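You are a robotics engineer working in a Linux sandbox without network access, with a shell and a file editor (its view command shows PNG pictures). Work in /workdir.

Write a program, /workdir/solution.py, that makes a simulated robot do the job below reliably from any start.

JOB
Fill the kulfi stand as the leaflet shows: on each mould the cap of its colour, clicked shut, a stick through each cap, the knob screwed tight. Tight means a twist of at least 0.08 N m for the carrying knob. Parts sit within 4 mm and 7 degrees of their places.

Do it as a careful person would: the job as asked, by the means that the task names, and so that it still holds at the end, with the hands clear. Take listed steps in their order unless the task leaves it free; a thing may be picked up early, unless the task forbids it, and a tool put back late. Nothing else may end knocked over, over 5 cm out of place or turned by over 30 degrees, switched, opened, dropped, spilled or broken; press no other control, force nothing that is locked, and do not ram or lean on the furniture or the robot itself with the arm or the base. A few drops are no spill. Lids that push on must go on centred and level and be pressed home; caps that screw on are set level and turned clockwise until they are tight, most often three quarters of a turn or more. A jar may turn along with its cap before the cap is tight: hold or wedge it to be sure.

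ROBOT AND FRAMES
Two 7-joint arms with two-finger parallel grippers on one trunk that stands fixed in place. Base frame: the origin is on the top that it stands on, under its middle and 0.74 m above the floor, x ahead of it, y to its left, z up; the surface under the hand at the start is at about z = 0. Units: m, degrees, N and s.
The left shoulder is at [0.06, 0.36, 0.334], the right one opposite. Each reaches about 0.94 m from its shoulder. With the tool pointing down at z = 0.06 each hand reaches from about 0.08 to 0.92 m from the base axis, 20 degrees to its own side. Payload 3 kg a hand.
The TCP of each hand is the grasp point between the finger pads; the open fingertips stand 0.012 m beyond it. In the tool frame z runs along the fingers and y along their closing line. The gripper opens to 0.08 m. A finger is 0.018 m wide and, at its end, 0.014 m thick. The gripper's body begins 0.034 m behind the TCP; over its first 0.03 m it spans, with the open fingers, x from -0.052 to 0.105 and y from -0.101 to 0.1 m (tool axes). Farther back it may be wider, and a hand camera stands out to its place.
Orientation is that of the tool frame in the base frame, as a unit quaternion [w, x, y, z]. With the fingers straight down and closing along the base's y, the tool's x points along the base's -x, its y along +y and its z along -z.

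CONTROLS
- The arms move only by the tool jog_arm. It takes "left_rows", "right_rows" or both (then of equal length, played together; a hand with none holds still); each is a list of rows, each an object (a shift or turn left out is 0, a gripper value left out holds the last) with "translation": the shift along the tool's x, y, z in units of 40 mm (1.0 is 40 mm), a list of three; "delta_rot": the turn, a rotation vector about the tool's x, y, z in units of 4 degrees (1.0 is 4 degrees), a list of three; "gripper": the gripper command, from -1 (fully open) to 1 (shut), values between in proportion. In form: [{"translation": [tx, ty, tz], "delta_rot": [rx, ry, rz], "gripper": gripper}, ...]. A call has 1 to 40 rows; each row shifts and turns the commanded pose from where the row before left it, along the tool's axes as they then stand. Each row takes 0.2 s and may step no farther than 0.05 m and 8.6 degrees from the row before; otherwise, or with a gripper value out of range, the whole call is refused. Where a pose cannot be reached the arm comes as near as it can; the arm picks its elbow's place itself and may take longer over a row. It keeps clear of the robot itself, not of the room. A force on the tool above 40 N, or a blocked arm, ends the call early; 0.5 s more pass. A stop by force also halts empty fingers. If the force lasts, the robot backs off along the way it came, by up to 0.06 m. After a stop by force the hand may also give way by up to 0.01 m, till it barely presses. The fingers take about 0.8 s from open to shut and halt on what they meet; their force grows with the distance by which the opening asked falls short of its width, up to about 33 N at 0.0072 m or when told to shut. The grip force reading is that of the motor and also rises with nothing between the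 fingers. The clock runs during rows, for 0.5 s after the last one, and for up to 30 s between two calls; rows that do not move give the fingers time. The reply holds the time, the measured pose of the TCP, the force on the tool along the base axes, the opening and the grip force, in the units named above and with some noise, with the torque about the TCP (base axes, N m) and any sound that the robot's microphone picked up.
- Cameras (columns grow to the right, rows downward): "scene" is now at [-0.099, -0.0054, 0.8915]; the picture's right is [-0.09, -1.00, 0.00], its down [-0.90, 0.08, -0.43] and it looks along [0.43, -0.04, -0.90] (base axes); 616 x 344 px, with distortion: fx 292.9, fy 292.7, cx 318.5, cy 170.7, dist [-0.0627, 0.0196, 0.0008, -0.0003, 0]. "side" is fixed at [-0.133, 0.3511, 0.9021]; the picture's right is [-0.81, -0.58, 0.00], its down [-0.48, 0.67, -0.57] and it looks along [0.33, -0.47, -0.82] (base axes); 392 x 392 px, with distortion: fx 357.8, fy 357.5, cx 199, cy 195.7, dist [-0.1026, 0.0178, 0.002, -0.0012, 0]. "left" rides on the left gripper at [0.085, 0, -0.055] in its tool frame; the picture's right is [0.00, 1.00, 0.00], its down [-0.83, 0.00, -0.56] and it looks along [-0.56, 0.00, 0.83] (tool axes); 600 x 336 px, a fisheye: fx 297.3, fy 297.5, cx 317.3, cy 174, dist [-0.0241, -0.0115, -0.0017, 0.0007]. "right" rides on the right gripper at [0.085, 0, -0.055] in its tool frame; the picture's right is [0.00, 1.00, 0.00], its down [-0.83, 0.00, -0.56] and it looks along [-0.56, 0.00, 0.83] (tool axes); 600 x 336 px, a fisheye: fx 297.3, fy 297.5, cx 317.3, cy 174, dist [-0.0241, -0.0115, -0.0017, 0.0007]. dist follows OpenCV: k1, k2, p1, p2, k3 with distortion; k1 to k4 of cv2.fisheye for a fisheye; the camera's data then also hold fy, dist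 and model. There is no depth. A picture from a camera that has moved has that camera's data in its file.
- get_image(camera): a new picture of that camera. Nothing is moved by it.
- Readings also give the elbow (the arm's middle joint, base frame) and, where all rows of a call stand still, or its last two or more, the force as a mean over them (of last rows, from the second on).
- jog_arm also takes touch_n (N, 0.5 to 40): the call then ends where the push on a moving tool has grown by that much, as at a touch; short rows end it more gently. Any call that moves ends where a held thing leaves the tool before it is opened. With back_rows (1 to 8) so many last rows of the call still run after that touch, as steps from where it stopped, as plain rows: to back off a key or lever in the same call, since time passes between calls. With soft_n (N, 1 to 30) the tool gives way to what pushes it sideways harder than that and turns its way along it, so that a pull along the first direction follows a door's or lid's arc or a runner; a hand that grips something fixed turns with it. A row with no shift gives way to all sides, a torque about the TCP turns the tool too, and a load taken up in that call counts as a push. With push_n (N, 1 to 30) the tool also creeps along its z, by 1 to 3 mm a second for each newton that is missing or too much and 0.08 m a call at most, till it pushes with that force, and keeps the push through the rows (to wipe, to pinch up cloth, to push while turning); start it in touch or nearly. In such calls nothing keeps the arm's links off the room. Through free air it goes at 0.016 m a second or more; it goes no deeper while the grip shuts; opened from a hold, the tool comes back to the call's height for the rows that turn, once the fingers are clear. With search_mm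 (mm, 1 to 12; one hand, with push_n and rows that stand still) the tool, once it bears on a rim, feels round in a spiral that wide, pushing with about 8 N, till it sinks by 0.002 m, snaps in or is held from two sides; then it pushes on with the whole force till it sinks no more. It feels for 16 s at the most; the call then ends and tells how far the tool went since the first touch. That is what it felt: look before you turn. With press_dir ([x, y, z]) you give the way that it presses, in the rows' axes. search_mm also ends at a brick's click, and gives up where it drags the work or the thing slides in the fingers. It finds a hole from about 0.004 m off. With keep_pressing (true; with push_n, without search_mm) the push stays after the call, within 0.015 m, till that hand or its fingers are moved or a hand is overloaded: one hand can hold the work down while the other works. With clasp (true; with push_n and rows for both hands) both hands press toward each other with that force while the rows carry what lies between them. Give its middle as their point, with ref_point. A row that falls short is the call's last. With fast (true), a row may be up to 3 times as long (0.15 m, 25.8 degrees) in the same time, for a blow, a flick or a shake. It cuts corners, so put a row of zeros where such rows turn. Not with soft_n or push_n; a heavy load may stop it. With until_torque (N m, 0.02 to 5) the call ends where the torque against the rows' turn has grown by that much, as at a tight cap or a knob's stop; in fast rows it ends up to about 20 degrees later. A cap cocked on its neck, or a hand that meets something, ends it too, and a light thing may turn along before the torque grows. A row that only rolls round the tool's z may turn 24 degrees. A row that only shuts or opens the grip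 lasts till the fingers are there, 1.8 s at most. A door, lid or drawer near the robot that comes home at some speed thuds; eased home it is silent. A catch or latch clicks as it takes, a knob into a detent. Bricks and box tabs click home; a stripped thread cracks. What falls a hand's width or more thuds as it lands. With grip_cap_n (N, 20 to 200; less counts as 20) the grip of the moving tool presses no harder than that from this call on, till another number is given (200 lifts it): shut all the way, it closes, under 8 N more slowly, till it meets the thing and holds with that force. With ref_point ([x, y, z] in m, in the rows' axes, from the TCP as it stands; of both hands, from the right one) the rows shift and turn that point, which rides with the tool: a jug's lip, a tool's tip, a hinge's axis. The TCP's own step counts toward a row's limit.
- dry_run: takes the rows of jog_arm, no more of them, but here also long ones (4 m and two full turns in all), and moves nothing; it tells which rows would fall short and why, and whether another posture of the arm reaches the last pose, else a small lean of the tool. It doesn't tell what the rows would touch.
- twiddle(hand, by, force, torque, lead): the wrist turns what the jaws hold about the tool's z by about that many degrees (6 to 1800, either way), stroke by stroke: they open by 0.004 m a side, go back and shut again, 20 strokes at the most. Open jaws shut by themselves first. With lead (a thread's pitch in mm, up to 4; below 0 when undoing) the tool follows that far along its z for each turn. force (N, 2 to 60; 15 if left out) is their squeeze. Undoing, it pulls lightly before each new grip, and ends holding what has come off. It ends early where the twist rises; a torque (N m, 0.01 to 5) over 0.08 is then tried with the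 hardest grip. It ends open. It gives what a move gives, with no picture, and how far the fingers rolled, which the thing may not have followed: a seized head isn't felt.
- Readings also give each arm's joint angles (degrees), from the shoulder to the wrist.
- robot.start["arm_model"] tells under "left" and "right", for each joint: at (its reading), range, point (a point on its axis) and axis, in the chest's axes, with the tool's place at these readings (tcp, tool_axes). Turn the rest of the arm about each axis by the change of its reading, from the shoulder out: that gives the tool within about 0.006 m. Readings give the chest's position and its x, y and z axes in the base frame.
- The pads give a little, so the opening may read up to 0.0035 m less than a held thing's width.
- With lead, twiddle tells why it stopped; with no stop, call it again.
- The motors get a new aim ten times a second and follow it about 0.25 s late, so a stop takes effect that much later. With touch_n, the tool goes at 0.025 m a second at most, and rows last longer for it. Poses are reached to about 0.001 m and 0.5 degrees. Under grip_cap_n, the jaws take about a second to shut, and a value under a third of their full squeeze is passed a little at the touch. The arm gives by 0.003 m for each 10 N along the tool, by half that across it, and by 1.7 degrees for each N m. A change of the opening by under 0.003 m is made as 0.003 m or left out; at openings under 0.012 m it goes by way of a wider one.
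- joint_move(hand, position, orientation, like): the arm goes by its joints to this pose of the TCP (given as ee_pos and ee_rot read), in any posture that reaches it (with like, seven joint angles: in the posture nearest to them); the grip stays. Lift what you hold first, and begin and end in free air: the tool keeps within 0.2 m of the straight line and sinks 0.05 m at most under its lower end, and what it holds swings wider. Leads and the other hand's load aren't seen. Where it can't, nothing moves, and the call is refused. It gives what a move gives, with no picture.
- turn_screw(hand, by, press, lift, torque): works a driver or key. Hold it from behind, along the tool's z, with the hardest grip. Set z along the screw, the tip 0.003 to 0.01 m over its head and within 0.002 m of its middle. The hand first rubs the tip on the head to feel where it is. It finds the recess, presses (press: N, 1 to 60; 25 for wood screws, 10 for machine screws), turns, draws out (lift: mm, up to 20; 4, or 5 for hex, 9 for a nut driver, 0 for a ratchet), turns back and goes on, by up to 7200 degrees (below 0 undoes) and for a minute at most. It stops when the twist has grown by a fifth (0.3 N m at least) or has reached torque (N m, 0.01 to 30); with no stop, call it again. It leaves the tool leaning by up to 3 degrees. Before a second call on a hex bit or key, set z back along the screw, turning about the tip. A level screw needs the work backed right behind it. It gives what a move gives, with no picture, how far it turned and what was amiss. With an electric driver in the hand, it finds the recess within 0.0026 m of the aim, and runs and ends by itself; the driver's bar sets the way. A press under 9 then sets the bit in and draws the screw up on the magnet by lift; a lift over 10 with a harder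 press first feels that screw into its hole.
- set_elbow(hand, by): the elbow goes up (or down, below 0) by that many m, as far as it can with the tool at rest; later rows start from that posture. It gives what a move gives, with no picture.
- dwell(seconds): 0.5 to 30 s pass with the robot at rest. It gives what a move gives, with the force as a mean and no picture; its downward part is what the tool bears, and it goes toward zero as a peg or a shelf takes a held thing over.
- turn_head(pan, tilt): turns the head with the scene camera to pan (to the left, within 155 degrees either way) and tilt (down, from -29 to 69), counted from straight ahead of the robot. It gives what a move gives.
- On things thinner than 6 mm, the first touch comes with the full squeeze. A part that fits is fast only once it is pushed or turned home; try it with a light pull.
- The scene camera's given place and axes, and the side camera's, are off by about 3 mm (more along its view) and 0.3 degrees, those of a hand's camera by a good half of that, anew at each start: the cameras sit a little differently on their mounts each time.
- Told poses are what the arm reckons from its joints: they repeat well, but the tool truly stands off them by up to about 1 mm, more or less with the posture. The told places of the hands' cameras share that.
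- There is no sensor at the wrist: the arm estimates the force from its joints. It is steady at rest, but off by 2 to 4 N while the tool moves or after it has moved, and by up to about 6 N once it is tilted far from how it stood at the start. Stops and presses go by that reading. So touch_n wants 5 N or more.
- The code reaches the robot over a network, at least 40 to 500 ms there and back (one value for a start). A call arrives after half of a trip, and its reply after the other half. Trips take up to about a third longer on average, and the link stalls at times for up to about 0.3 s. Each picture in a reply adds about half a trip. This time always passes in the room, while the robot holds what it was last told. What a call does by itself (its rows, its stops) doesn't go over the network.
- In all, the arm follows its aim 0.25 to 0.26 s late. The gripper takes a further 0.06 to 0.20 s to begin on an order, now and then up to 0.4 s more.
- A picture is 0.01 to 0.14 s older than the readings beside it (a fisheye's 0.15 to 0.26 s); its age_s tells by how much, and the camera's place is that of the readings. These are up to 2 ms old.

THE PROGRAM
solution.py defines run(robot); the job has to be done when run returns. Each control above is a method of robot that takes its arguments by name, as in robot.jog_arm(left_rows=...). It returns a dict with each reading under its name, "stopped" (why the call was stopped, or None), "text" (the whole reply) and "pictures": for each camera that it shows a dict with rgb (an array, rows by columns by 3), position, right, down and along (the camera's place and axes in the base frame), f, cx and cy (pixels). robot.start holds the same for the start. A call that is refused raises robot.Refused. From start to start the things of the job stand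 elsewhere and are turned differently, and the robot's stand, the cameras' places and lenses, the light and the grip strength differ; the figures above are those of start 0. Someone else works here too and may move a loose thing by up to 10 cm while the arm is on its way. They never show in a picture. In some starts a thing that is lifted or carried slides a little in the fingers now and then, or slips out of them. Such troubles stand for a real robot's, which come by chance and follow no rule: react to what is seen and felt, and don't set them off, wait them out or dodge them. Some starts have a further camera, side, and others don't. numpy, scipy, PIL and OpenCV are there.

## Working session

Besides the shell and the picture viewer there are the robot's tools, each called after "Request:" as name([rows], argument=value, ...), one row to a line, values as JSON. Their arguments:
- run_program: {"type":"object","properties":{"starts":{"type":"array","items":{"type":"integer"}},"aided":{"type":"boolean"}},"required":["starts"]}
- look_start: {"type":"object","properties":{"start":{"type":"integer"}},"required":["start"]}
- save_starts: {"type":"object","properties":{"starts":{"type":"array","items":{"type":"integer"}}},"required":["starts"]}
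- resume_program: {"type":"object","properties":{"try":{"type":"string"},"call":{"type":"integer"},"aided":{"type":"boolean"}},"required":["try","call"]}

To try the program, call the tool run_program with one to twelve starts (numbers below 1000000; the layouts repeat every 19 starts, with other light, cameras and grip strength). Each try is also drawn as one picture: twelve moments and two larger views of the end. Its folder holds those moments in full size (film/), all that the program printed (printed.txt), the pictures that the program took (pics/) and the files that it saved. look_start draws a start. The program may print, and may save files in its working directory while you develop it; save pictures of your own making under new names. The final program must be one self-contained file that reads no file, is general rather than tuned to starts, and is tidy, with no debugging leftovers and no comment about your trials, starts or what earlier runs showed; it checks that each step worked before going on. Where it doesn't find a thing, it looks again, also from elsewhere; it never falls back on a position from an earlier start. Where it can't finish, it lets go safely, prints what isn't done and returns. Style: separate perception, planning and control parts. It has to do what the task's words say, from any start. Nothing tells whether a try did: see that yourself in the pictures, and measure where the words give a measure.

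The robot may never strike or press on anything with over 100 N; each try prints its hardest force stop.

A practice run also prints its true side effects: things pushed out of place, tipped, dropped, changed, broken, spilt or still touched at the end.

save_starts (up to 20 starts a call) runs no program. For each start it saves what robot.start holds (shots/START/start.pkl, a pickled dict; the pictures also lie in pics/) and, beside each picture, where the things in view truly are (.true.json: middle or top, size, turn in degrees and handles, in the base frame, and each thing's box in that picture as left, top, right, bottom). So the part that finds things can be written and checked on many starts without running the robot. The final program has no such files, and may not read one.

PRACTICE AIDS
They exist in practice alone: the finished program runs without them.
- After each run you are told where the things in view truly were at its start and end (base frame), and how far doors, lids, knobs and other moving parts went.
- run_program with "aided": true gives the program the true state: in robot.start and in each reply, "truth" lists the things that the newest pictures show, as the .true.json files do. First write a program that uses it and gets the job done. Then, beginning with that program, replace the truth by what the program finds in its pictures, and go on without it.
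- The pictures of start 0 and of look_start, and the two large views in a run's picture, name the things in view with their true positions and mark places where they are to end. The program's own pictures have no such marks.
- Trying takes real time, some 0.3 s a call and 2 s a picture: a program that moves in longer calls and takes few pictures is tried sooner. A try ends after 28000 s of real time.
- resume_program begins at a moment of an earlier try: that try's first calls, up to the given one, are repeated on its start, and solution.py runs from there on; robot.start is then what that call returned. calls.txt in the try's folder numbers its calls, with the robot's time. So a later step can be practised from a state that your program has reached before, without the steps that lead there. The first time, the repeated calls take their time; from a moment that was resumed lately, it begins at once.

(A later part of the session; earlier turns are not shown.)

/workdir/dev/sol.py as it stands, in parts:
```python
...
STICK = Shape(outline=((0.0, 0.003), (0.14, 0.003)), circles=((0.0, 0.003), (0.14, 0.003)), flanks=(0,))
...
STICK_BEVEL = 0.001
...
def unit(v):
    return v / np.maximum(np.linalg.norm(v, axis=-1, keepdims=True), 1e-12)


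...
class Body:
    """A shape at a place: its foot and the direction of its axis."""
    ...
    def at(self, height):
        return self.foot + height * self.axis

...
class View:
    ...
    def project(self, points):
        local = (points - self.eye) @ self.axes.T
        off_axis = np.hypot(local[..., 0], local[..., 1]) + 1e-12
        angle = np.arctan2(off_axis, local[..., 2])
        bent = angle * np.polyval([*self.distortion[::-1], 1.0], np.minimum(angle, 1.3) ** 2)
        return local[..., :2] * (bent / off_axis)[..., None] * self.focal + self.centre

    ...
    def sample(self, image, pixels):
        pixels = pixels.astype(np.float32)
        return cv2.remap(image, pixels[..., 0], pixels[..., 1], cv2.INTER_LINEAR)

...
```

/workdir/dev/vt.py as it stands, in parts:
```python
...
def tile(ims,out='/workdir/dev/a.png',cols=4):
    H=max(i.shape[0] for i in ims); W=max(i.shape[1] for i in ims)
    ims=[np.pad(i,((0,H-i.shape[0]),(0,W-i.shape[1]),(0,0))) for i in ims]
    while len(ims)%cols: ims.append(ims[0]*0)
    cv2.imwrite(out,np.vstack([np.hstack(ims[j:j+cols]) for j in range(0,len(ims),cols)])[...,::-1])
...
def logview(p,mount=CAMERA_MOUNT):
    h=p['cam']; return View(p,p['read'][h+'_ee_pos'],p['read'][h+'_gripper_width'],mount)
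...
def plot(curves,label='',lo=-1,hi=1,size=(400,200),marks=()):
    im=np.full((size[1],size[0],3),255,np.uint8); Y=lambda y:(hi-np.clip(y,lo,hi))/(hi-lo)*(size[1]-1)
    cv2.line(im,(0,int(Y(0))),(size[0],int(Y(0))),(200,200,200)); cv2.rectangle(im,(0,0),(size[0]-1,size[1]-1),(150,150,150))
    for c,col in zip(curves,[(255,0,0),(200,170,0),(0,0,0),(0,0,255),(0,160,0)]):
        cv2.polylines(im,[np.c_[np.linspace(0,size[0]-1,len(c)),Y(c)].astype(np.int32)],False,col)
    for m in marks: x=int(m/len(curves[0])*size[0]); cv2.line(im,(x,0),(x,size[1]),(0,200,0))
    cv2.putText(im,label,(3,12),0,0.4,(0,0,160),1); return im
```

```bash
cd /workdir && cat src/d_planning.py
```

```text
# ======================================================================================
# Planning: tool poses, the arms' kinematics, clearances, and the choice of a way
# ======================================================================================
# A pose is [x, y, z, yaw, pitch]: at yaw 0 and pitch 0 the fingers point down and the hand's camera is on
# the robot's side; pitch tips the fingers towards the camera's side.

TRAVEL_HEIGHT = 0.31  # of the TCP, where a hand begins and ends a move by the joints
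HOVER_HEIGHT = 0.22   # of the TCP, where an empty hand is clear of all things
CARRY_HEIGHT = 0.185  # of a carried part's foot
CLOSE_OVER = 0.04     # how far over its grasp a hand halts for a close look
LIMIT_MARGIN = 4.0
STRETCHED_ELBOW = 33.0
WIDEST_SWING = 120.0
BERTH = 0.018
PARKED = np.array([0.0, -25.0, -70.0, 118.0, 0.0, 85.0, -45.0])
NEAREST_LEAFLET = np.array([0.49, 0.0])  # the room is taken to be this tight until the leaflet has been seen
HEAD_POLE = (np.array([0.04, 0.0, 0.0]), np.array([-0.1, 0.0, 0.9]), 0.07)


def turns_about(axis, angles):
    cross = np.cross(np.eye(3), axis)
    angles = np.radians(angles)[..., None, None]
    return np.eye(3) + np.sin(angles) * cross + (1 - np.cos(angles)) * (cross @ cross)


def tool_axes(poses):
    return turns_about(UP, poses[..., 3]) @ np.diag([-1.0, 1.0, -1.0]) @ turns_about([0, 1.0, 0], poses[..., 4])


def pose_of(position, axes):
    return np.r_[position, np.degrees([np.arctan2(-axes[0, 1], axes[1, 1]), np.arctan2(axes[2, 0], -axes[2, 2])])]


def wrap(angle):
    return (angle + 180.0) % 360.0 - 180.0


def at_height(poses, height):
    raised = np.array(poses, float)
    raised[..., 2] = height
    return raised


def lifted(poses, by):
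    return at_height(poses, np.asarray(poses)[..., 2] + by)


def way_up(poses, sidestep, height):
    """The corners of the way from a grasp up to the height: straight, or with a step aside close over the grasp."""
    if not sidestep.any():
        return [at_height(poses, height)]
    aside = lifted(poses, CLOSE_OVER) + np.r_[sidestep, 0, 0, 0]
    return [lifted(poses, CLOSE_OVER), aside, at_height(aside, height)]


def distance_to_segment(points, start, end):
    span = end - start
    share = np.clip(((points - start) * span).sum(-1) / (span ** 2).sum(-1), 0, 1)
    return np.linalg.norm(points - start - share[..., None] * span, axis=-1)


def hand_underside(opening):
    """Points on the lower faces of fingers, gripper body and camera, in the tool's axes."""
    def patch(x0, x1, y0, y1, z0, z1):
        x, y = np.meshgrid(np.linspace(x0, x1, 2 + int((x1 - x0) / 0.009)),
                           np.linspace(y0, y1, 2 + int((y1 - y0) / 0.009)))
        return np.stack([x, y, z0 + (z1 - z0) * (y - y0) / (y1 - y0)], -1).reshape(-1, 3)

    pad = opening / 2
    finger = np.vstack([patch(-0.009, 0.009, pad, pad + 0.014, 0.012, 0.012),
                        patch(-0.01, 0.01, pad + 0.014, pad + 0.034, -0.002, -0.022)])
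    return np.vstack([finger, finger * [1, -1, 1], patch(-0.031, 0.031, -0.101, 0.101, -0.034, -0.034),
                      patch(-0.052, -0.036, -0.03, 0.03, -0.034, -0.034),
                      patch(0.04, 0.105, -0.035, 0.035, -0.034, -0.034)])


class Space:
    """What stands in the arms' way: the room, and the things of the job as upright columns (x, y, radius, top)."""

    def __init__(self, bodies=(), trays=(), leaflet=None):
        self.trays = trays
        self.columns = [(*body.at(body.shape.height / 2)[:2],
                         body.shape.radius + body.shape.height / 2 * np.hypot(*body.axis[:2]),
                         max(body.foot[2], body.at(body.shape.height)[2]) + body.shape.radius * np.hypot(*body.axis[:2]))
                        for body in bodies]
        self.origin, self.doubt = (NEAREST_LEAFLET, 0.14) if leaflet is None else (leaflet, 0.04)

    def room_gap(self, points):
        """How far points are from the table, the leaning leaflet, and the wall with its rack and its door frame."""
        x, y, z = np.moveaxis(points - [*self.origin, 0.0], -1, 0)
        leaflet = np.maximum((0.55 * z - x) * 0.87, z - 0.27)
        rack = np.maximum.reduce([-0.15 - x, 0.615 - self.doubt - y, 0.28 - z])
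        door_frame = np.maximum(0.05 - x, 0.69 - self.doubt + y)
        return np.minimum.reduce([z, leaflet, 0.17 - x, rack, door_frame])

    def column_gap(self, points):
        gap = np.full(points.shape[:-1], 1.0)
        lowest = points[..., 2].min(initial=1.0)
        for x, y, radius, top in self.columns:
            if top > lowest - 0.12:
                beside = np.hypot(points[..., 0] - x, points[..., 1] - y) - radius
                gap = np.minimum(gap, np.maximum(beside, points[..., 2] - top))
        return gap

    def hand_gap(self, poses, opening):
        """How much room the hand has at each pose, and on its way straight down to it."""
        points = poses[:, None, :3] + hand_underside(opening) @ tool_axes(poses).transpose(0, 2, 1)
        rims = [np.maximum(np.abs(tray.beyond_rim(points)) - 0.004, points[..., 2] - TRAY_RIM) for tray in self.trays]
        return np.minimum.reduce([self.column_gap(points), self.room_gap(points + 0.01 * UP), *rims]).min(1)


class Arm:
    """One arm's kinematics, for many postures (joint angles) at once."""

    HAND_CORNERS = np.array([[x, y, z] for z in (-0.04, -0.09) for x, y in
                             ((0.0, -0.085), (0.0, 0.085), (-0.035, 0.0), (0.088, 0.0))] + [[0.0, 0.0, 0.0]])
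    NATURAL = np.array([[-100, 100], [-45, 50], [-100, 100], [70, 165], [-150, 150], [-10, 110], [-45, -45]])

    def __init__(self, model, chest):
        self.reference = np.array(model["at"], float)
        self.limits = np.array(model["range"], float)
        self.limits[[0, 2]] = self.limits[[0, 2]].clip(-WIDEST_SWING, WIDEST_SWING)
        self.limits[3, 0] = STRETCHED_ELBOW
        self.pivots = np.array(model["point"]) + chest
        self.axes = unit(np.array(model["axis"], float))
        self.tcp = np.array(model["tcp"]) + chest
        self.tool = np.array(model["tool_axes"], float).T
        self.base = self.pivots[0]
        self.neighbours = [HEAD_POLE]

    def frames(self, postures):
        """The joints' pivots and axes, the TCP and the tool's axes."""
        rot, shift = np.tile(np.eye(3), (len(postures), 1, 1)), np.zeros((len(postures), 3))
        pivots, axes = [], []
        for pivot, axis, angle in zip(self.pivots, self.axes, (postures - self.reference).T):
            pivots.append(rot @ pivot + shift)
            axes.append(rot @ axis)
            rot = rot @ turns_about(axis, angle)
            shift = pivots[-1] - rot @ pivot
        return np.stack(pivots, 1), np.stack(axes, 1), rot @ self.tcp + shift, rot @ self.tool

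    def reach(self, postures, poses, steps, any_yaw=False):
        """Moves to the poses by least joint motion, as the robot does; gives the postures and what they miss by."""
        wanted = tool_axes(poses)
        for step in range(steps + 1):
            pivots, axes, tcp, tool = self.frames(postures)
            turn = np.cross(tool, wanted, axis=1)
            error = np.hstack([poses[:, :3] - tcp, turn[..., 2] if any_yaw else turn.sum(2) / 2])
            if step == steps:
                upside_down = (tool[..., 2] * wanted[..., 2]).sum(1) < 0
                return postures, np.abs(error).max(1) + upside_down
            jacobian = np.concatenate([np.cross(axes, tcp[:, None] - pivots), axes], 2)
            gram = jacobian.transpose(0, 2, 1) @ jacobian + 2e-5 * np.eye(6)
            change = np.degrees(jacobian @ np.linalg.solve(gram, error[..., None]))[..., 0]
            postures = postures + change / np.maximum(np.abs(change).max(1, keepdims=True) / 20, 1)

    def way(self, start, end, count):
        """Poses from start to end (left out: the start), bent round the arm's base."""
        def polar(poses):
            flat = poses[..., :2] - self.base[:2]
            return np.concatenate([np.linalg.norm(flat, axis=-1)[..., None],
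                                   np.arctan2(flat[..., 1:], flat[..., :1]), poses[..., 2:]], -1)

        share = np.linspace(0, 1, count + 1)[1:].reshape(-1, *[1] * np.ndim(start))
        way = polar(start) + share * (polar(end) - polar(start))
        way[..., :2] = self.base[:2] + way[..., :1] * np.stack([np.cos(way[..., 1]), np.sin(way[..., 1])], -1)
        return way

    def at_ease(self, poses):
        """The poses, pushed a little away from either arm's base where near it, and drawn in where far out."""
        eased = np.array(poses, float)
        for base, far in ((self.base[:2], 0.66), (self.base[:2] * [1, -1], np.inf)):
            radius = np.linalg.norm(poses[..., :2] - base, axis=-1, keepdims=True)
            eased[..., :2] += unit(poses[..., :2] - base) * np.clip(np.clip(radius, 0.34, far) - radius, -0.1, 0.07)
        return eased

    def spheres(self, postures):
        """Spheres that fill the hand, and those that fill the forearm; and the upper arm's capsules."""
        pivots, axes, tcp, tool = self.frames(postures)
        shoulder, elbow, wrist = (pivots[:, [i]] for i in (0, 3, 5))
        hand = tcp[:, None] + self.HAND_CORNERS @ tool.transpose(0, 2, 1)
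        links = np.concatenate([elbow, (elbow + wrist) / 2, (elbow + 3 * wrist) / 4, wrist, wrist + 0.06 * axes[:, [5]],
                                wrist - 0.06 * axes[:, [5]], (tcp - 0.18 * tool[..., 2])[:, None]], 1)
        across = 0.065 * axes[:, [1]]
        capsules = [(shoulder * [1, 1, 0], shoulder, 0.075), (shoulder - across, shoulder + across, 0.065),
                    (shoulder, elbow, 0.07)]
        return hand, links, capsules

    def capsules(self, posture):
        """The whole arm in one posture as capsules (start, end, radius), with the berth that the other arm gives it."""
        hand, links, capsules = self.spheres(posture[None])
        capsules += [(links[0, 0], links[0, 3], 0.08), (links[0, 3], hand[0, -1], 0.11)]
        return [(start, end, radius + BERTH) for start, end, radius in capsules]

    def clearance(self, postures, space):
        """How far hand and forearm stay from the rest of the robot and the room, and the forearm from the things."""
        hand, links, own = self.spheres(postures)
        gaps = [np.minimum(space.room_gap(links), space.column_gap(links)) - 0.062, space.room_gap(hand[:, 4:8]) - 0.02]
        for start, end, radius in own + self.neighbours:
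            gaps.append(distance_to_segment(hand, start, end) - radius - 0.022)
        for start, end, radius in own[:2] + self.neighbours:
            gaps.append(distance_to_segment(links, start, end) - radius - 0.058)
        return np.concatenate(gaps, 1).min(1)

    def strain(self, postures, space):
        """A cost that grows near the joints' limits and where clearance is short; infinite beyond."""
        gap = self.clearance(postures, space)
        slack = np.minimum(postures - self.limits[:, 0], self.limits[:, 1] - postures).min(1) - LIMIT_MARGIN
        return np.where((gap > 0) & (slack > 0), np.exp(-gap.clip(0) / 0.015) + np.exp(-slack.clip(0) / 5), np.inf)

    def follow(self, postures, corners, space):
        """Plays ways from corner to corner (each an array of poses); gives the last postures and the worst strains."""
        postures, worst = postures.copy(), np.zeros(len(postures))
        for start, end in zip(corners, corners[1:]):
            span = np.abs(end - start).max(0, initial=0) / [0.04, 0.04, 0.04, 15.0, 15.0]
            for poses in self.way(start, end, int(span.max()) + 2):
                live = np.isfinite(worst)
                postures[live], miss = self.reach(postures[live], poses[live], 3)
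                strain = np.maximum(worst[live], self.strain(postures[live], space))
                worst[live] = np.where(miss < 0.002, strain, np.inf)
        return postures, worst

    def postures_at(self, poses):
        """A spread of postures for each of the poses, which share their position; and which pose each is for."""
        seeds = np.random.default_rng(1).uniform(*self.NATURAL.T, (240, 7))
        seeds[:120, [2, 4]] *= 0.3
        tipped = np.repeat(poses[:1], len(seeds), 0)
        tipped[:, 3:] = poses[np.arange(len(seeds)) % len(poses), 3:]
        seeds, miss = self.reach(seeds, tipped, 25, any_yaw=True)
        seeds = seeds[(miss < 0.05) & (seeds[:, 3] > 25)]
        seeds = seeds[np.argsort(np.abs(seeds[:, [2, 4]]).sum(1))]
        seeds = seeds[np.sort(np.unique(np.round(seeds[:, [0, 2, 4]] / 22), axis=0, return_index=True)[1])][:60]
        index = np.tile(np.arange(len(poses)), len(seeds))
        postures = np.repeat(seeds, len(poses), 0)
        _, axes, _, tool = self.frames(postures)
        wanted = tool_axes(poses[index])[..., 1]
        roll = np.arctan2((np.cross(tool[..., 1], wanted) * axes[:, 6]).sum(1), (tool[..., 1] * wanted).sum(1))
        middle = self.limits[6].mean()
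        postures[:, 6] = middle + wrap(postures[:, 6] + np.degrees(roll) - middle)
        postures, miss = self.reach(postures, poses[index], 8)
        return postures[miss < 0.001], index[miss < 0.001]


def awkwardness(postures):
    """A small cost for an elbow or a wrist that is swung aside."""
    return (postures[:, 2] / 100) ** 2 + (postures[:, 4] / 200) ** 2


@dataclass
class Plan:
    """How one hand gets to a pose: the posture to travel to, and what that and all that follows costs."""
    hand: str
    pose: np.ndarray
    sidestep: np.ndarray
    posture: np.ndarray
    cost: float


def plan_carries(arm, postures, starts, ends, costs, space):
    """For each start, the best of the end poses (each kept at the start's pitch) to go over to and sink to.

    Gives those poses, with the yaw unwrapped the way the hand is to turn, and the ways' costs.
    """
    each = 2 * len(ends)
    postures, starts = np.repeat(postures, each, 0), np.repeat(starts, each, 0)
    goals = np.tile(np.repeat(ends, 2, 0), (len(starts) // each, 1))
    turn = wrap(goals[:, 3] - starts[:, 3])
    turn[1::2] -= 360 * np.sign(turn[1::2] + 1e-9)
    goals[:, 3] = starts[:, 3] + turn
    over = at_height(goals, starts[:, 2])
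    total = np.tile(np.repeat(costs, 2), len(starts) // each) + np.abs(turn) / 500
    live = np.abs(turn) < 290
    total[~live] = np.inf
    postures, across = arm.follow(postures[live], [starts[live], over[live]], space)
    postures, down = arm.follow(postures, [over[live], goals[live]], space)
    total[live] += across + down + awkwardness(postures)
    best = total.reshape(-1, each).argmin(1) + np.arange(0, len(total), each)
    return goals[best], total[best]


def plan_approach(hand, arm, poses, costs, sidestep, space, onward):
    """The best plan for coming down to one of the poses; None if there is none.

    onward(postures, poses) gives the cost of what is to follow from there.
    """
    postures, index = arm.postures_at(poses)
    cost = costs[index] + awkwardness(postures) + arm.strain(postures, space)
    keep = np.argsort(cost)[:min(700, np.isfinite(cost).sum())]
    postures, poses, cost = postures[keep], poses[index[keep]], cost[keep]
    corners = [poses, *way_up(poses, sidestep, HOVER_HEIGHT)]
    entries, strain = arm.follow(postures, corners + [arm.at_ease(at_height(corners[-1], TRAVEL_HEIGHT))], space)
    cost = cost + strain
    keep = np.argsort(cost)[:min(300, np.isfinite(cost).sum())]
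    if len(keep):
        cost[keep] += onward(postures[keep], poses[keep])
    for i in sorted(keep, key=cost.__getitem__)[:5]:
        if cost[i] < np.inf and plan_travel(arm, PARKED, entries[i], space):
            return Plan(hand, poses[i], sidestep, entries[i], cost[i])
    return None


def plan_travel(arm, start, goal, space, least_stops=0):
    """Postures, a short hop apart, that take an arm from start to goal high above the work; None if there are none."""
    def drawn_in(posture):
        swing = np.clip(posture[0] + 0.8 * posture[2], -80, 60)
        return np.r_[max(swing, 0), -70, min(swing, 0), 150, 0, 85, posture[6]]

    def room(postures):
        hand, links, _ = arm.spheres(postures)
        wrist_out = np.linalg.norm((links[:, 3] - arm.base)[:, :2], axis=1)
        return np.minimum.reduce([hand[..., 2].min(1) - 0.215, space.room_gap(hand).min(1) - 0.03,
                                  wrist_out - 0.075, arm.clearance(postures, space)])

    def least_room(postures):
        """Where an end is short of room, the way may be so too, but less with each degree away from it."""
        away = np.abs(postures[..., None, :6] - anchors[:2, :6]).max(-1)
        return (room(anchors[:2]) - 0.002 + 0.001 * (away - 10).clip(0)).min(-1).clip(None, 0)

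    anchors, random = np.array([start, goal, drawn_in(start), drawn_in(goal)]), np.random.default_rng(2)
    for stops, count in ((0, 1), (1, 300), (2, 1500))[least_stops:]:
        between = random.dirichlet([0.4] * 4, (count, stops)) @ anchors + random.normal(0, 8, (count, stops, 7))
        between = np.clip(between, arm.limits[:, 0] + 8, arm.limits[:, 1] - 8)
        routes = np.concatenate([np.tile(start, (count, 1, 1)), between, np.tile(goal, (count, 1, 1))], 1)
        for leg in range(stops + 1):
            way = np.linspace(routes[:, leg], routes[:, leg + 1], 25)
            routes = routes[(room(way.reshape(-1, 7)).reshape(way.shape[:2]) > least_room(way)).all(0)]
        if len(routes):
            lengths = np.linalg.norm(np.diff(routes, axis=1) * [1, 1, 1, 1, 0.5, 0.5, 0.2], axis=2).sum(1)
            return short_hops(arm, routes[lengths.argmin()])
    return None


def short_hops(arm, route):
    """Divides a route of postures so that on each hop the tool keeps near a straight line."""
    hops = []
    for first, last in zip(route, route[1:]):
        tcp = arm.frames(np.linspace(first, last, 25))[2]
        bow = distance_to_segment(tcp, tcp[0], tcp[-1] + 1e-6).max()
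        sag = min(tcp[0, 2], tcp[-1, 2]) - tcp[:, 2].min()
        hops += list(np.linspace(first, last, int(np.sqrt(max(bow / 0.12, sag / 0.03))) + 2)[1:])
    return hops


def pose_for(grip, foot, yaw):
    """The pose at which a part (grip: where it is in the tool's axes) stands upright with its foot at that point."""
    pose = np.array([0.0, 0.0, 0.0, yaw, np.degrees(np.arctan2(grip.axis[0], -grip.axis[2]))])
    pose[:3] = foot - tool_axes(pose) @ grip.foot
    return pose


def grasp_poses(kind, body, yaws, pitch):
    """Poses that take an upright part; a tipped hand holds it higher, for its fingers' corners to clear the floor."""
    cos, sin = heading(abs(pitch))
    point = body.at(kind.grasp + FINGERTIP * (cos - 1) + FINGER_WIDTH / 2 * sin)
    return np.array([[*point, yaw, pitch] for yaw in yaws])


@dataclass
class Aim:
    """Where a part's foot is to go, the hand's yaws that may put it there, and a cost for each."""
    foot: np.ndarray
    yaws: np.ndarray
    costs: np.ndarray

    def poses(self, kind, grip, space):
        """The poses that have the held part there with room for the hand to let go, and their costs."""
        poses = np.array([pose_for(grip, self.foot, wrap(yaw)) for yaw in self.yaws])
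        roomy = space.hand_gap(poses, kind.opening) > 0.002
        return poses[roomy], self.costs[roomy]


def aim_at_rest(foot):
    return Aim(foot, np.arange(0.0, 360.0, 36.0), np.zeros(10))


def aim_at_home(kind, colour, scene):
    """At a ring the hand keeps its camera outside, where the post is not in its way."""
    foot = scene.home(kind, colour).foot
    if kind is KNOBS:
        return aim_at_rest(foot)
    aside = np.array([0.0, -12.0, 12.0] + [-45.0, 45.0] * (kind is STICKS))
    return Aim(foot, scene.stand.bearing(colour) + 180 + aside, np.sqrt(np.abs(aside) / 130))


def carry_height(kind):
    """Where the TCP is when a held part clears all that stands on the table."""
    return CARRY_HEIGHT + kind.grasp


def waiting_height(kind):
    """Where a held part's foot waits over its place; a stick's end waits where it shows against the plain cap."""
    return kind.ledges[0] + (0.028 if kind is STICKS else 0.014)


def sidesteps_for(arm, body, space):
    """No step aside; and for a part near an arm's base, where it is cramped, also a step away from that."""
    base = min(arm.base[:2], arm.base[:2] * [1, -1], key=lambda base: np.linalg.norm(body.foot[:2] - base))
    step = 0.07 * unit(body.foot[:2] - base)
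    swept = np.vstack([circle(body.foot + np.r_[share * step, CLOSE_OVER], body.shape.radius) for share in (0.5, 1)])
    if np.linalg.norm(body.foot[:2] - base) < 0.32 and space.column_gap(swept).min() > 0.005:
        return [np.zeros(2), step]
    return [np.zeros(2)]


def roomy_grasps(kind, body, pitch, sidestep, space):
    """Grasp poses all round a part to which the hand can come down, and how much room it has at each."""
    poses = grasp_poses(kind, body, np.arange(-185.0, 175.0, 5.0), pitch)
    passed = [poses] + [lifted(poses, CLOSE_OVER) + np.r_[share * sidestep, 0, 0, 0]
                        for share in (0.3, 0.6, 1) if sidestep.any()]
    gaps = np.min([space.hand_gap(each, kind.opening) for each in passed], 0)
    best = (gaps.reshape(-1, 3) + [0, 0.001, 0]).argmax(1) + np.arange(0, len(poses), 3)
    best = best[gaps[best] >= 0.004]
    return poses[best], gaps[best]


def plan_pick(arms, space, kind, body, aim, bias):
    """The best plan for taking a part so that it can be brought to the aim; None if there is none.

    bias(hand, pitch) gives a cost to begin with.
    """
    options = [(bias(hand, pitch) + abs(pitch) / 10 + 0.7 * sidestep.any(), hand, pitch, sidestep)
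               for hand in arms for pitch in (0.0, -14.0, 14.0, -26.0, 26.0, -38.0, 38.0)
               for sidestep in sidesteps_for(arms[hand], body, space)]
    best = None
    for extra, hand, pitch, sidestep in sorted(options, key=lambda option: option[0]):
        if best and best.cost < extra + 1.2:
            break
        arm, (poses, gaps) = arms[hand], roomy_grasps(kind, body, pitch, sidestep, space)
        if not len(poses):
            continue
        axes = tool_axes(poses[0])
        ends, costs = aim.poses(kind, body.moved((axes.T, -axes.T @ poses[0, :3])), space)
        if not len(ends):
            continue

        def onward(postures, starts):
            corners = [starts, *way_up(starts, sidestep, carry_height(kind))]
            postures, lift = arm.follow(postures, corners, space)
            return lift + plan_carries(arm, postures, corners[-1], ends, costs, space)[1]

        plan = plan_approach(hand, arm, poses, extra + 2 * np.exp(-gaps / 0.008), sidestep, space, onward)
        if plan and (best is None or plan.cost < best.cost):
            best = plan
    return best


def lookout(plan, point):
    """The highest pose on a plan's way down from which the hand's camera has the point well inside its picture."""
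    top = way_up(plan.pose, plan.sidestep, HOVER_HEIGHT)[-1]
    for height in np.linspace(HOVER_HEIGHT, plan.pose[2] + CLOSE_OVER, 8):
        pose = at_height(top, height)
        right, down, along = CAMERA_AXES @ ((point - pose[:3]) @ tool_axes(pose) - CAMERA_MOUNT)
        if abs(down) < 0.42 * along and abs(right) < 0.9 * along:
            break
    return pose


def plan_view(arm, place, space):
    """A posture with the hand at the place and its camera looking about straight down; None if there is none."""
    poses = np.array([[*place, yaw, 29.0] for yaw in (0.0, -20.0, 20.0)])
    postures, index = arm.postures_at(poses)
    cost = arm.strain(postures, space) + awkwardness(postures) + (index > 0) if len(index) else [np.inf]
    return postures[np.argmin(cost)] if np.isfinite(cost).any() else None
```

```bash
cd /workdir && cat src/e_control.py; cat dev/harness.py; cat dev/t37.py; cat dev/t36.py; cat dev/vt.py
```

```text
# ======================================================================================
# Control: one hand's moves, grip and pictures
# ======================================================================================

FULL_OPENING = 0.08
GUARD = 7.0  # N: the push at which a careful move ends


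class Trouble(Exception):
    """A step did not work out."""


class Refusal(Trouble):
    """The robot did not accept a call."""


class Hand:
    """Drives one arm and keeps its latest readings."""

    def __init__(self, robot, side, readings):
        self.robot, self.side, self.readings = robot, side, readings
        self.arm = Arm(robot.start["arm_model"][side], np.array(robot.start["chest position"]))
        self.mount = CAMERA_MOUNT
        self.commanded = None  # the TCP and axes that the arm was last told, where they are known
        self.sounds = []

    def call(self, control, **arguments):
        try:
            reply = getattr(self.robot, control)(**arguments)
        except self.robot.Refused as refusal:
            raise Refusal(f"{control} was refused: {refusal}") from refusal
        self.readings.update(reply)
        if reply.get("heard"):
            self.sounds.append(str(reply["heard"]))
        return reply

    def reading(self, name):
        return np.array(self.readings[f"{self.side}_{name}"], float)

    @property
    def axes(self):
        return Rotation.from_quat(np.roll(self.reading("ee_rot"), -1)).as_matrix()

    @property
    def pose(self):
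        return pose_of(self.reading("ee_pos"), self.axes)

    @property
    def posture(self):
        return self.reading("joint angles")

    @property
    def opening(self):
        return float(self.reading("gripper_width"))

    def jog(self, rows, **options):
        return self.call("jog_arm", **{f"{self.side}_rows": rows}, **options)

    def play(self, poses, **options):
        """Jogs through the poses; tells whether something stopped it."""
        position, axes = self.commanded or (self.pose[:3], self.axes)
        rows = []
        for pose, next_axes in zip(poses, tool_axes(poses)):
            turn = Rotation.from_matrix(axes.T @ next_axes).as_rotvec(degrees=True)
            rows.append({"translation": ((pose[:3] - position) @ axes / 0.04).tolist(),
                         "delta_rot": (turn / 4).tolist()})
            position, axes = pose[:3], next_axes
        reply = self.jog(rows, **options)
        self.commanded = None if reply["stopped"] or "out of reach" in reply["text"] else (position, axes)
        return bool(reply["stopped"])

    def move(self, goal, step=0.035, turn=0.0, **options):
        """Moves to the pose, turning the way that is nearest to turn; tells whether something stopped it."""
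        for _ in range(2):
            start, goal = self.pose, np.array(goal, float)
            goal[3] = start[3] + turn + wrap(goal[3] - start[3] - turn)
            span = goal - start
            count = int(max(1.15 * np.linalg.norm(span[:3]) / step, np.linalg.norm(span[3:]) / 7.0)) + 1
            for poses in np.array_split(self.arm.way(start, goal, count), count // 41 + 1):
                if self.play(poses, **options):
                    return True
            miss = np.linalg.norm(self.pose[:3] - goal[:3])
            if miss < 0.002 and abs(wrap(self.pose[3] - goal[3])) < 1.5:
                return False
            self.commanded, turn = None, 0.0
        if miss > 0.004 or abs(wrap(self.pose[3] - goal[3])) > 3:
            raise Trouble(f"the {self.side} hand fell short of its aim")
        return False

    def go(self, goal, **options):
        """A move through free air; one that goes down among the things is slow, and a touch ends it."""
        if goal[2] < min(self.pose[2], HOVER_HEIGHT) - 0.01:
            options["touch_n"] = GUARD
        if self.move(goal, **options):
            raise Trouble(f"the {self.side} hand was stopped: {self.readings['stopped']}")

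    def rise(self, height):
        if self.pose[2] < height - 0.002:
            self.go(at_height(self.pose, height))

    def feel_down(self, pose, slowly_from=0.008):
        """Sinks to a little below the pose, ending at a touch; tells whether there was one."""
        if self.pose[2] > pose[2] + slowly_from + 0.002 and self.move(lifted(pose, slowly_from), touch_n=GUARD):
            return True
        goal = lifted(pose, -0.007)
        rows = int(np.clip((self.pose[2] - goal[2]) / 0.0018, 2, 40))
        return self.play(self.arm.way(self.pose, goal, rows), touch_n=GUARD) or self.pose[2] > goal[2] + 0.002

    def travel(self, posture, space):
        """Takes the posture, by the joints and high above the work."""
        if np.abs(self.posture - posture).max() < 3:
            return
        if self.pose[2] < TRAVEL_HEIGHT - 0.02:
            self.rise(HOVER_HEIGHT)
            self.go(self.arm.at_ease(at_height(self.pose, TRAVEL_HEIGHT)))
        for least_stops in range(3):
            hops = plan_travel(self.arm, self.posture, posture, space, least_stops)
            if hops:
                with suppress(Refusal):
                    return self.hop(np.array(hops))
        raise Trouble(f"no free way for the {self.side} arm")

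    def hop(self, postures):
        _, _, positions, axes = self.arm.frames(postures)
        self.commanded = None
        for like, position, quaternion in zip(postures, positions, Rotation.from_matrix(axes).as_quat()):
            if self.call("joint_move", hand=self.side, position=position.tolist(),
                         orientation=np.roll(quaternion, 1).tolist(), like=like.tolist())["stopped"]:
                raise Trouble(f"the {self.side} arm was stopped on its way")
        self.commanded = positions[-1], axes[-1]

    def press(self, force, seconds, **options):
        """Presses straight down with that force."""
        self.jog([{}] * round(seconds / 0.2), push_n=force, press_dir=(-UP @ self.axes).tolist(), **options)
        self.commanded = None

    def screw(self, angle, torque):
        """Turns what lies between the jaws down a fine thread; tells whether it has come tight."""
        reply = self.call("twiddle", hand=self.side, by=angle, force=20, torque=torque, lead=1.0)
        self.commanded = None
        return "torque asked" in (reply["stopped"] or "")

    def grip(self, opening):
        self.jog([{"gripper": float(np.clip(1 - 2 * opening / FULL_OPENING, -1, 1))}])

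    def look(self):
        """A picture of the hand's camera, taken at rest."""
        self.call("dwell", seconds=0.5)
        picture = self.call("get_image", camera=self.side)["pictures"][self.side]
        return View(picture, self.reading("ee_pos"), self.opening, self.mount)


# ---- development harness ----
import pickle, sys, traceback
np.set_printoptions(precision=4, suppress=True, linewidth=220)
LOG=[]; TAG=['']; TRACE=open('trace.txt','w',buffering=1); NCALL=[0]; TRUTH={}; JOB=[None]
def T_(s): TRACE.write(s+'\n')
_look=Hand.look; _call=Hand.call
def look(self):
    v=_look(self); p=dict(self.readings['pictures'][self.side]); p['cam']=self.side; p['mount']=self.mount
    f=sys._getframe(1); p['tag']=TAG[0]+' '+f.f_code.co_name+'<'+f.f_back.f_code.co_name
    p['read']={k:x for k,x in self.readings.items() if k not in('pictures','arm_model','text')}; LOG.append(p); v.index=len(LOG)-1
    j=JOB[0]
    if j: 
        import copy
        sc=j.scene; B=lambda b:(b.foot.copy(),b.axis.copy())
        p['scene']=dict(stand=None if sc.stand is None else (sc.stand.centre.copy(),sc.stand.angle),loose=[(q.kind.name,q.colour,*B(q.body)) for q in sc.loose],fitted=[(k.name,c) for k,c in sc.fitted],held=None if not j.held else (j.held.kind.name,j.held.colour,*B(j.held.body)))
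    T_(f'   picture {len(LOG)-1} {p["tag"]}')
    for t in self.readings.get('truth',[]):
        if 'stick' in t['name']:
            if t['tilt']>4: T_(f"      truth: stick {t['centre']} tilt {t['tilt']}")
            continue
        o=TRUTH.get(t['name']); TRUTH[t['name']]=t
        if o and (np.abs(np.array(o['centre'])-t['centre']).max()>0.0015 or abs(o['tilt']-t['tilt'])>1): T_(f"      truth: {t['name']} {o['centre']} -> {t['centre']} tilt {t['tilt']} yaw {t['yaw']}")
    return v
def call(self,control,**a):
    try: r=_call(self,control,**a)
    except Trouble as t:
        T_(f'REFUSED {control} {t}'); raise
    NCALL[0]+=1
    if control not in('dwell','get_image') or r.get('heard'):
        extra=[l[:230] for l in r['text'].split('\n') if not l.startswith(('left_','right_','time_s','chest','head','left joints','right joints'))]
        opt={k:(len(x) if k.endswith('rows') else x) for k,x in a.items() if k not in('hand','position','orientation','like','press_dir')}
        dq=np.abs(self.posture-a['like']).max().round(1) if 'like' in a else ''
        T_(f"{NCALL[0]} t{r.get('time_s')} {self.side[0]} {control[:3]} {' '.join(f'{k[-6:]}={x}' for k,x in opt.items())} {self.pose[:3].round(4)} {self.pose[3:].round(1)} F{self.reading('ft_force')} w{self.opening} q{self.posture.round().astype(int).tolist()} {dq} {extra or ''}".replace(', ',','))
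    return r
Hand.look=look; Hand.call=call
_fit=fit_bodies
def fit_bodies(view,bodies,spread,reach,others=(),pivot=None,frame=np.eye(3)):
    m,s=_fit(view,bodies,spread,reach,others,pivot,frame); b=bodies[0].moved(m); f=sys._getframe(1)
    T_(f"      fit {f.f_code.co_name} n{len(bodies)} r{reach} support {s:.2f} foot {b.foot.round(4)} moved {((b.foot-bodies[0].foot)@frame*1000).round(1)} turn {(Rotation.from_matrix(m[0]).as_rotvec(degrees=True)@frame).round(1)}")
    return m,s
_step=Job.take_step
def take_step(self,kind,colour):
    TAG[0]=colour+'-'+kind.name; T_('== '+TAG[0]); return _step(self,kind,colour)
Job.take_step=take_step
_init=Job.__init__
def init(self,robot): _init(self,robot); JOB[0]=self
Job.__init__=init
_ts=Scene.take_survey
def ts(self,views):
    _ts(self,views); T_(f'   survey: {self.stand} '+' '.join(f'{p.colour}-{p.kind.name}{p.body.foot[:2].round(3)}' for p in self.loose))
Scene.take_survey=ts
_ti=Trouble.__init__
def ti(self,*a): T_('!! '+str(a[0])); Exception.__init__(self,*a)
Trouble.__init__=ti
_play=Hand.play
def play(self,poses,**o):
    known=self.commanded is not None; st=_play(self,poses,**o)
    if not st: ERR.append((known,*(self.pose-poses[-1])))
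    return st
ERR=[]; Hand.play=play
import time as _t; T0=_t.time()
def savelog(): pickle.dump(LOG,open('log.pkl','wb')); np.save('err.npy',np.array(ERR)); T_(f'real {_t.time()-T0:.0f} cpu {_t.process_time():.0f}')
_run=run
def run(robot):
    try:
        _run(robot)
        tr=robot.get_image(camera='scene').get('truth')
        if tr: pickle.dump(tr,open('end_truth.pkl','wb'))
    finally: savelog()

_lah=Job.look_at_held
def look_at_held(self):
    old=self.held.body; r=_lah(self); new=self.held.body; k=self.held.kind
    d=(new.at(k.grasp)-old.at(k.grasp))*1000; a=np.degrees(np.arccos(min(1,new.axis@old.axis)))
    T_(f"      held {'SLID ' if np.linalg.norm(d)>2.8 or a>3 else ''}{k.name} by {d.round(1)} turn {a:.1f} foot in tool {(new.foot*1000).round(1)}")
    return r
Job.look_at_held=look_at_held
from vt import *
D=pickle.load(open('dev/sticks.pkl','rb'))
sel=[d for d in D if (d['run'],d['i']) in (('026_start32',90),('026_start19',116),('026_start19',117))]+[d for d in D if d['tag']=='yellow-stick'][1:60:12]+[d for d in D if d['tag']=='white-stick'][1:60:15]
ims=[]
for d in sel[:12]:
    view=logview(d['p'],d['p']['mount']); body=Body(STICK,*d['body'])
    level = body.at((view.eye - body.foot) @ body.axis)
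    line = level + STICK.radius * unit(view.eye - level) - body.axis / np.linspace(1 / 0.096, 1 / 0.6, 560)[:, None]
    c = np.log(view.sample(view.rgb, view.project(line)[None])[0] + 8); c-=np.median(c[:200],0)
    ims.append(plot([c[:,0]-c[:,1],(c[:,0]+c[:,1])/2-c[:,2],c.mean(1)],f"{d['run']} {d['i']} {d['tag']} {d['true']*1000:.1f}"))
tile(ims,cols=3)
from vt import *
D=[]
_st=sol.stick_tip
for d in sorted(glob.glob('runs/02[0156]_*')):
    if not glob.glob(d+'/log.pkl'): continue
    L=pickle.load(open(d+'/log.pkl','rb'))
    for i,p in enumerate(L):
        if 'stick' not in p['tag'] or 'look_at_held' not in p['tag']: continue
        tr=[t for t in p['read']['truth'] if 'stick' in t['name'] and t['centre'][2]>0.15]
        if not tr: continue
        v=logview(p,p['mount']); b=logheld(p,v)[0]; got=[]
        def st(view,body): got.append(body); return _st(view,body)
        sol.stick_tip=st; track_held_stick(v,b); body=got[0]
        c=np.array(tr[0]['centre']); pivot=body.at(0.131); tf=c+(c-pivot)*0.07/0.061
        q={k:x for k,x in p.items() if k not in('read','scene')}; q['read']={k:x for k,x in p['read'].items() if k!='truth'}
        D.append(dict(run=d[5:],i=i,tag=p['tag'].split()[0],p=q,body=(body.foot,body.axis),true=((tf-v.tcp)@v.tool)[0]))
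pickle.dump(D,open('dev/sticks.pkl','wb')); print(len(D))
import sys,pickle,glob,json,time
import numpy as np
np.set_printoptions(precision=4,suppress=True,linewidth=200)
src=''.join(open(f).read() for f in sorted(glob.glob('/workdir/src/[a-z]_*.py')))
open('/workdir/dev/sol.py','w').write(src)
sys.path.insert(0,'/workdir/dev')
from sol import *
import sol
def tile(ims,out='/workdir/dev/a.png',cols=4):
    H=max(i.shape[0] for i in ims); W=max(i.shape[1] for i in ims)
    ims=[np.pad(i,((0,H-i.shape[0]),(0,W-i.shape[1]),(0,0))) for i in ims]
    while len(ims)%cols: ims.append(ims[0]*0)
    cv2.imwrite(out,np.vstack([np.hstack(ims[j:j+cols]) for j in range(0,len(ims),cols)])[...,::-1])
def draw(v,pts,size=450,label='',full=False,pad=8,gamma=0.75):
    if not isinstance(pts,list): pts=[pts]
    uv=[v.project(p) for p in pts if len(p)]; H,W=v.rgb.shape[:2]
    if full or not uv: lo,hi=np.array([0,0]),np.array([W,H])
    else:
        a=np.vstack(uv); lo=np.clip(a.min(0)-pad,0,[W-8,H-8]).astype(int); hi=np.clip(a.max(0)+pad,lo+8,[W,H]).astype(int)
    z=size/max(hi-lo); im=(255*(v.rgb[lo[1]:hi[1],lo[0]:hi[0]]/255)**gamma).astype(np.uint8); im=cv2.resize(im,None,fx=z,fy=z,interpolation=cv2.INTER_CUBIC)
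    for u,c in zip(uv,[(255,0,0),(0,255,255),(255,0,255),(0,255,0),(255,128,0)]*20):
        for q in (u-lo+0.5)*z-0.5: cv2.circle(im,(int(round(q[0])),int(round(q[1]))),1,c,-1)
    im=np.ascontiguousarray(im[::-1,::-1]); cv2.putText(im,label,(3,14),0,0.45,(255,255,0),1); return im
def logview(p,mount=CAMERA_MOUNT):
    h=p['cam']; return View(p,p['read'][h+'_ee_pos'],p['read'][h+'_gripper_width'],mount)
def startview(S,h,mount=CAMERA_MOUNT): return View(S['pictures'][h],S[h+'_ee_pos'],0.08,mount)
KIND={k.name:k for k in (MOULDS,CAPS,KNOBS,STICKS)}
def logscene(p):
    s=p['scene']; sc=Scene(); sc.stand=Stand(*s['stand']) if s['stand'] else None
    sc.loose=[Part(KIND[k],c,Body(KIND[k].shape,f,a)) for k,c,f,a in s['loose']]; sc.fitted=[(KIND[k],c) for k,c in s['fitted']]
    return sc
def logheld(p,v):
    h=p['scene']['held']
    return [] if not h else [Body(KIND[h[0]].shape,h[2],h[3]).moved((v.tool,v.tcp))]
def plot(curves,label='',lo=-1,hi=1,size=(400,200),marks=()):
    im=np.full((size[1],size[0],3),255,np.uint8); Y=lambda y:(hi-np.clip(y,lo,hi))/(hi-lo)*(size[1]-1)
    cv2.line(im,(0,int(Y(0))),(size[0],int(Y(0))),(200,200,200)); cv2.rectangle(im,(0,0),(size[0]-1,size[1]-1),(150,150,150))
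    for c,col in zip(curves,[(255,0,0),(200,170,0),(0,0,0),(0,0,255),(0,160,0)]):
        cv2.polylines(im,[np.c_[np.linspace(0,size[0]-1,len(c)),Y(c)].astype(np.int32)],False,col)
    for m in marks: x=int(m/len(curves[0])*size[0]); cv2.line(im,(x,0),(x,size[1]),(0,200,0))
    cv2.putText(im,label,(3,12),0,0.4,(0,0,160),1); return im
```

```bash
cd /workdir && export OMP_NUM_THREADS=1 OPENBLAS_NUM_THREADS=1 && cat > dev/t38.py <<'EOF'
from vt import *
D=pickle.load(open('dev/sticks.pkl','rb'))
P=[]
for d in D:
    view=logview(d['p'],d['p']['mount']); body=Body(STICK,*d['body'])
    level = body.at((view.eye - body.foot) @ body.axis)
    line = level + STICK.radius * unit(view.eye - level) - body.axis / np.linspace(1 / 0.096, 1 / 0.6, 560)[:, None]
    c = np.log(view.sample(view.rgb, view.project(line)[None])[0] + 8)
    tcp,tool=view.tcp,view.tool
    pivot = body.at((tcp - body.foot) @ body.axis); length = np.linalg.norm(pivot - body.foot)
    eye = view.eye - (STICK.radius - STICK_BEVEL) * tool[:, 0]
    ray=unit(line-view.eye)
    nearest = eye + ray * ((ray@(pivot - eye)))[:,None]
    foot = nearest + ray * np.sqrt(np.maximum(length ** 2 - ((nearest - pivot) ** 2).sum(1), 0))[:,None]
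    x=((foot-tcp)@tool)[:,0]
    P.append(dict(c=c,x=x,true=d['true'],name=f"{d['run']} {d['i']} {d['tag']}",px=np.linalg.norm(np.diff(view.project(line),axis=0),axis=1).mean()))
pickle.dump(P,open('dev/prof.pkl','wb'))
print(P[0]['px'],P[0]['x'][[100,200,300,400]])
EOF
python3 dev/t38.py; python3 dev/t37.py
```

```text
0.3056441967967028 [-0.0494 -0.0295 -0.0066  0.0186]
```

View /workdir/dev/a.png

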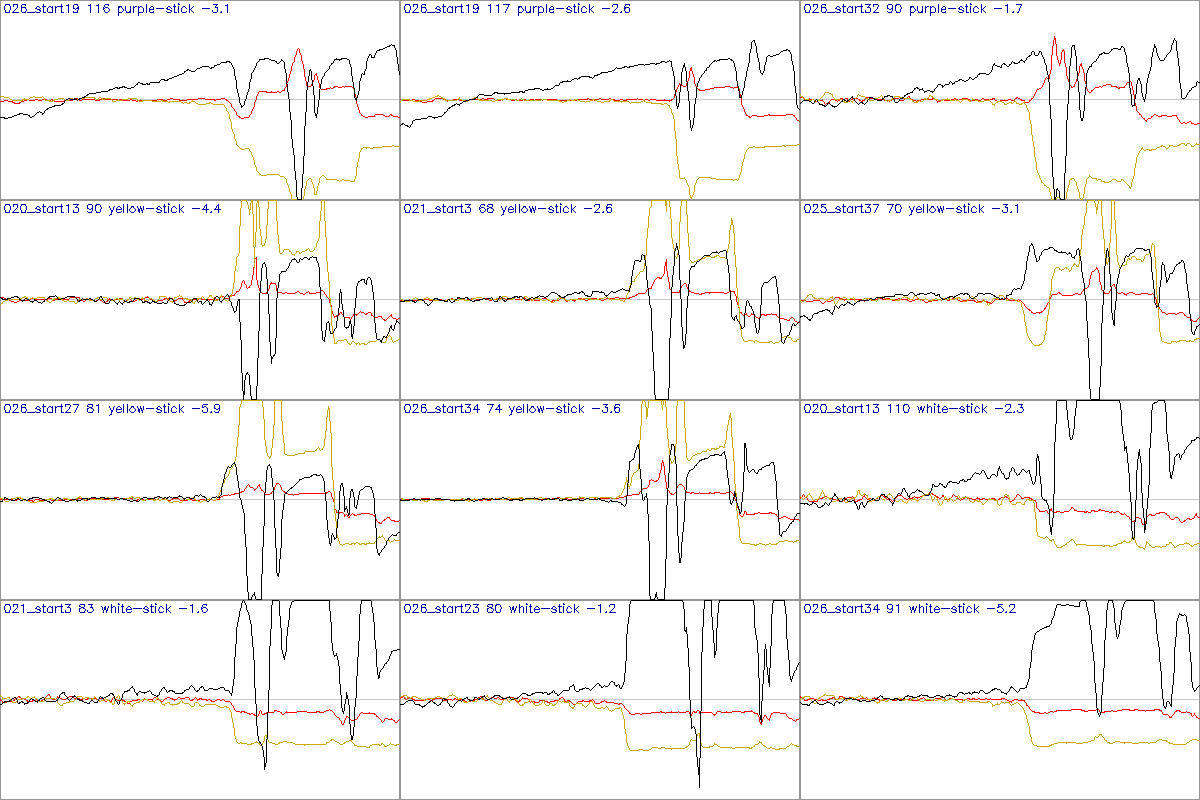

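```bash
cd /workdir && export OMP_NUM_THREADS=1 OPENBLAS_NUM_THREADS=1 && cat > dev/t39.py <<'EOF'
from vt import *
P=pickle.load(open('dev/prof.pkl','rb'))
def old(c):
    change = c - np.median(c[:200], 0); shade = change.mean(1)
    unlike = np.hypot(np.linalg.norm(change - shade[:, None], axis=1) / 0.13, shade / 0.33)
    return np.cumsum(1 - np.minimum(unlike, 2)).argmax()
def lin(c,a=0.13,b=0.33):
    change = c - np.median(c[:200], 0); shade = change.mean(1); i=np.arange(len(c))
    dr=shade-np.polyval(np.polyfit(i[60:220],shade[60:220],1),i)
    unlike = np.hypot(np.linalg.norm(change - shade[:, None], axis=1) / a, dr / b)
    return np.cumsum(1 - np.minimum(unlike, 2)).argmax()
def clipd(c,a=0.13,b=0.33,r=0.004,s=4):
    change = c - np.median(c[:200], 0); shade = change.mean(1)
    sl=np.gradient(cv2.GaussianBlur(shade,(0,0),s)[:,0])
    dr=shade-np.cumsum(sl.clip(-r,r)); dr-=np.median(dr[100:200])
    unlike = np.hypot(np.linalg.norm(change - shade[:, None], axis=1) / a, dr / b)
    return np.cumsum(1 - np.minimum(unlike, 2)).argmax()
def rep(n,f,show=False):
    e=np.array([p['x'][f(p['c'])]-p['true'] for p in P])*1000
    print(n,'med %.2f mad %.2f >3: %d >5: %d'%(np.median(e),np.median(abs(e-np.median(e))),(abs(e)>3).sum(),(abs(e)>5).sum()))
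    if show:
        bad=np.argsort(-abs(e))[:12]
        ims=[]
        for j in bad:
            p=P[j]; c=p['c']-np.median(p['c'][:200],0)
            ims.append(plot([c[:,0]-c[:,1],(c[:,0]+c[:,1])/2-c[:,2],c.mean(1)],f"{p['name']} {e[j]:.1f}",marks=[f(p['c']),np.abs(p['x']-p['true']).argmin()]))
        tile(ims,cols=3)
rep('old',old); rep('lin',lin); rep('lin.25',lambda c:lin(c,b=.25)); rep('chroma',lambda c:lin(c,b=5)); rep('clip',clipd); rep('clip.25',lambda c:clipd(c,b=.25)); rep('clip.2',lambda c:clipd(c,b=.2)); rep('lin',lin,True)
EOF
python3 dev/t39.py
```

```text
old med 0.80 mad 1.36 >3: 95 >5: 61
lin med 1.38 mad 0.93 >3: 51 >5: 15
lin.25 med 1.30 mad 0.93 >3: 50 >5: 14
chroma med 1.47 mad 0.93 >3: 55 >5: 16
clip med 1.45 mad 0.94 >3: 52 >5: 14
clip.25 med 1.45 mad 0.93 >3: 49 >5: 14
clip.2 med 1.41 mad 0.93 >3: 46 >5: 12
lin med 1.38 mad 0.93 >3: 51 >5: 15
```

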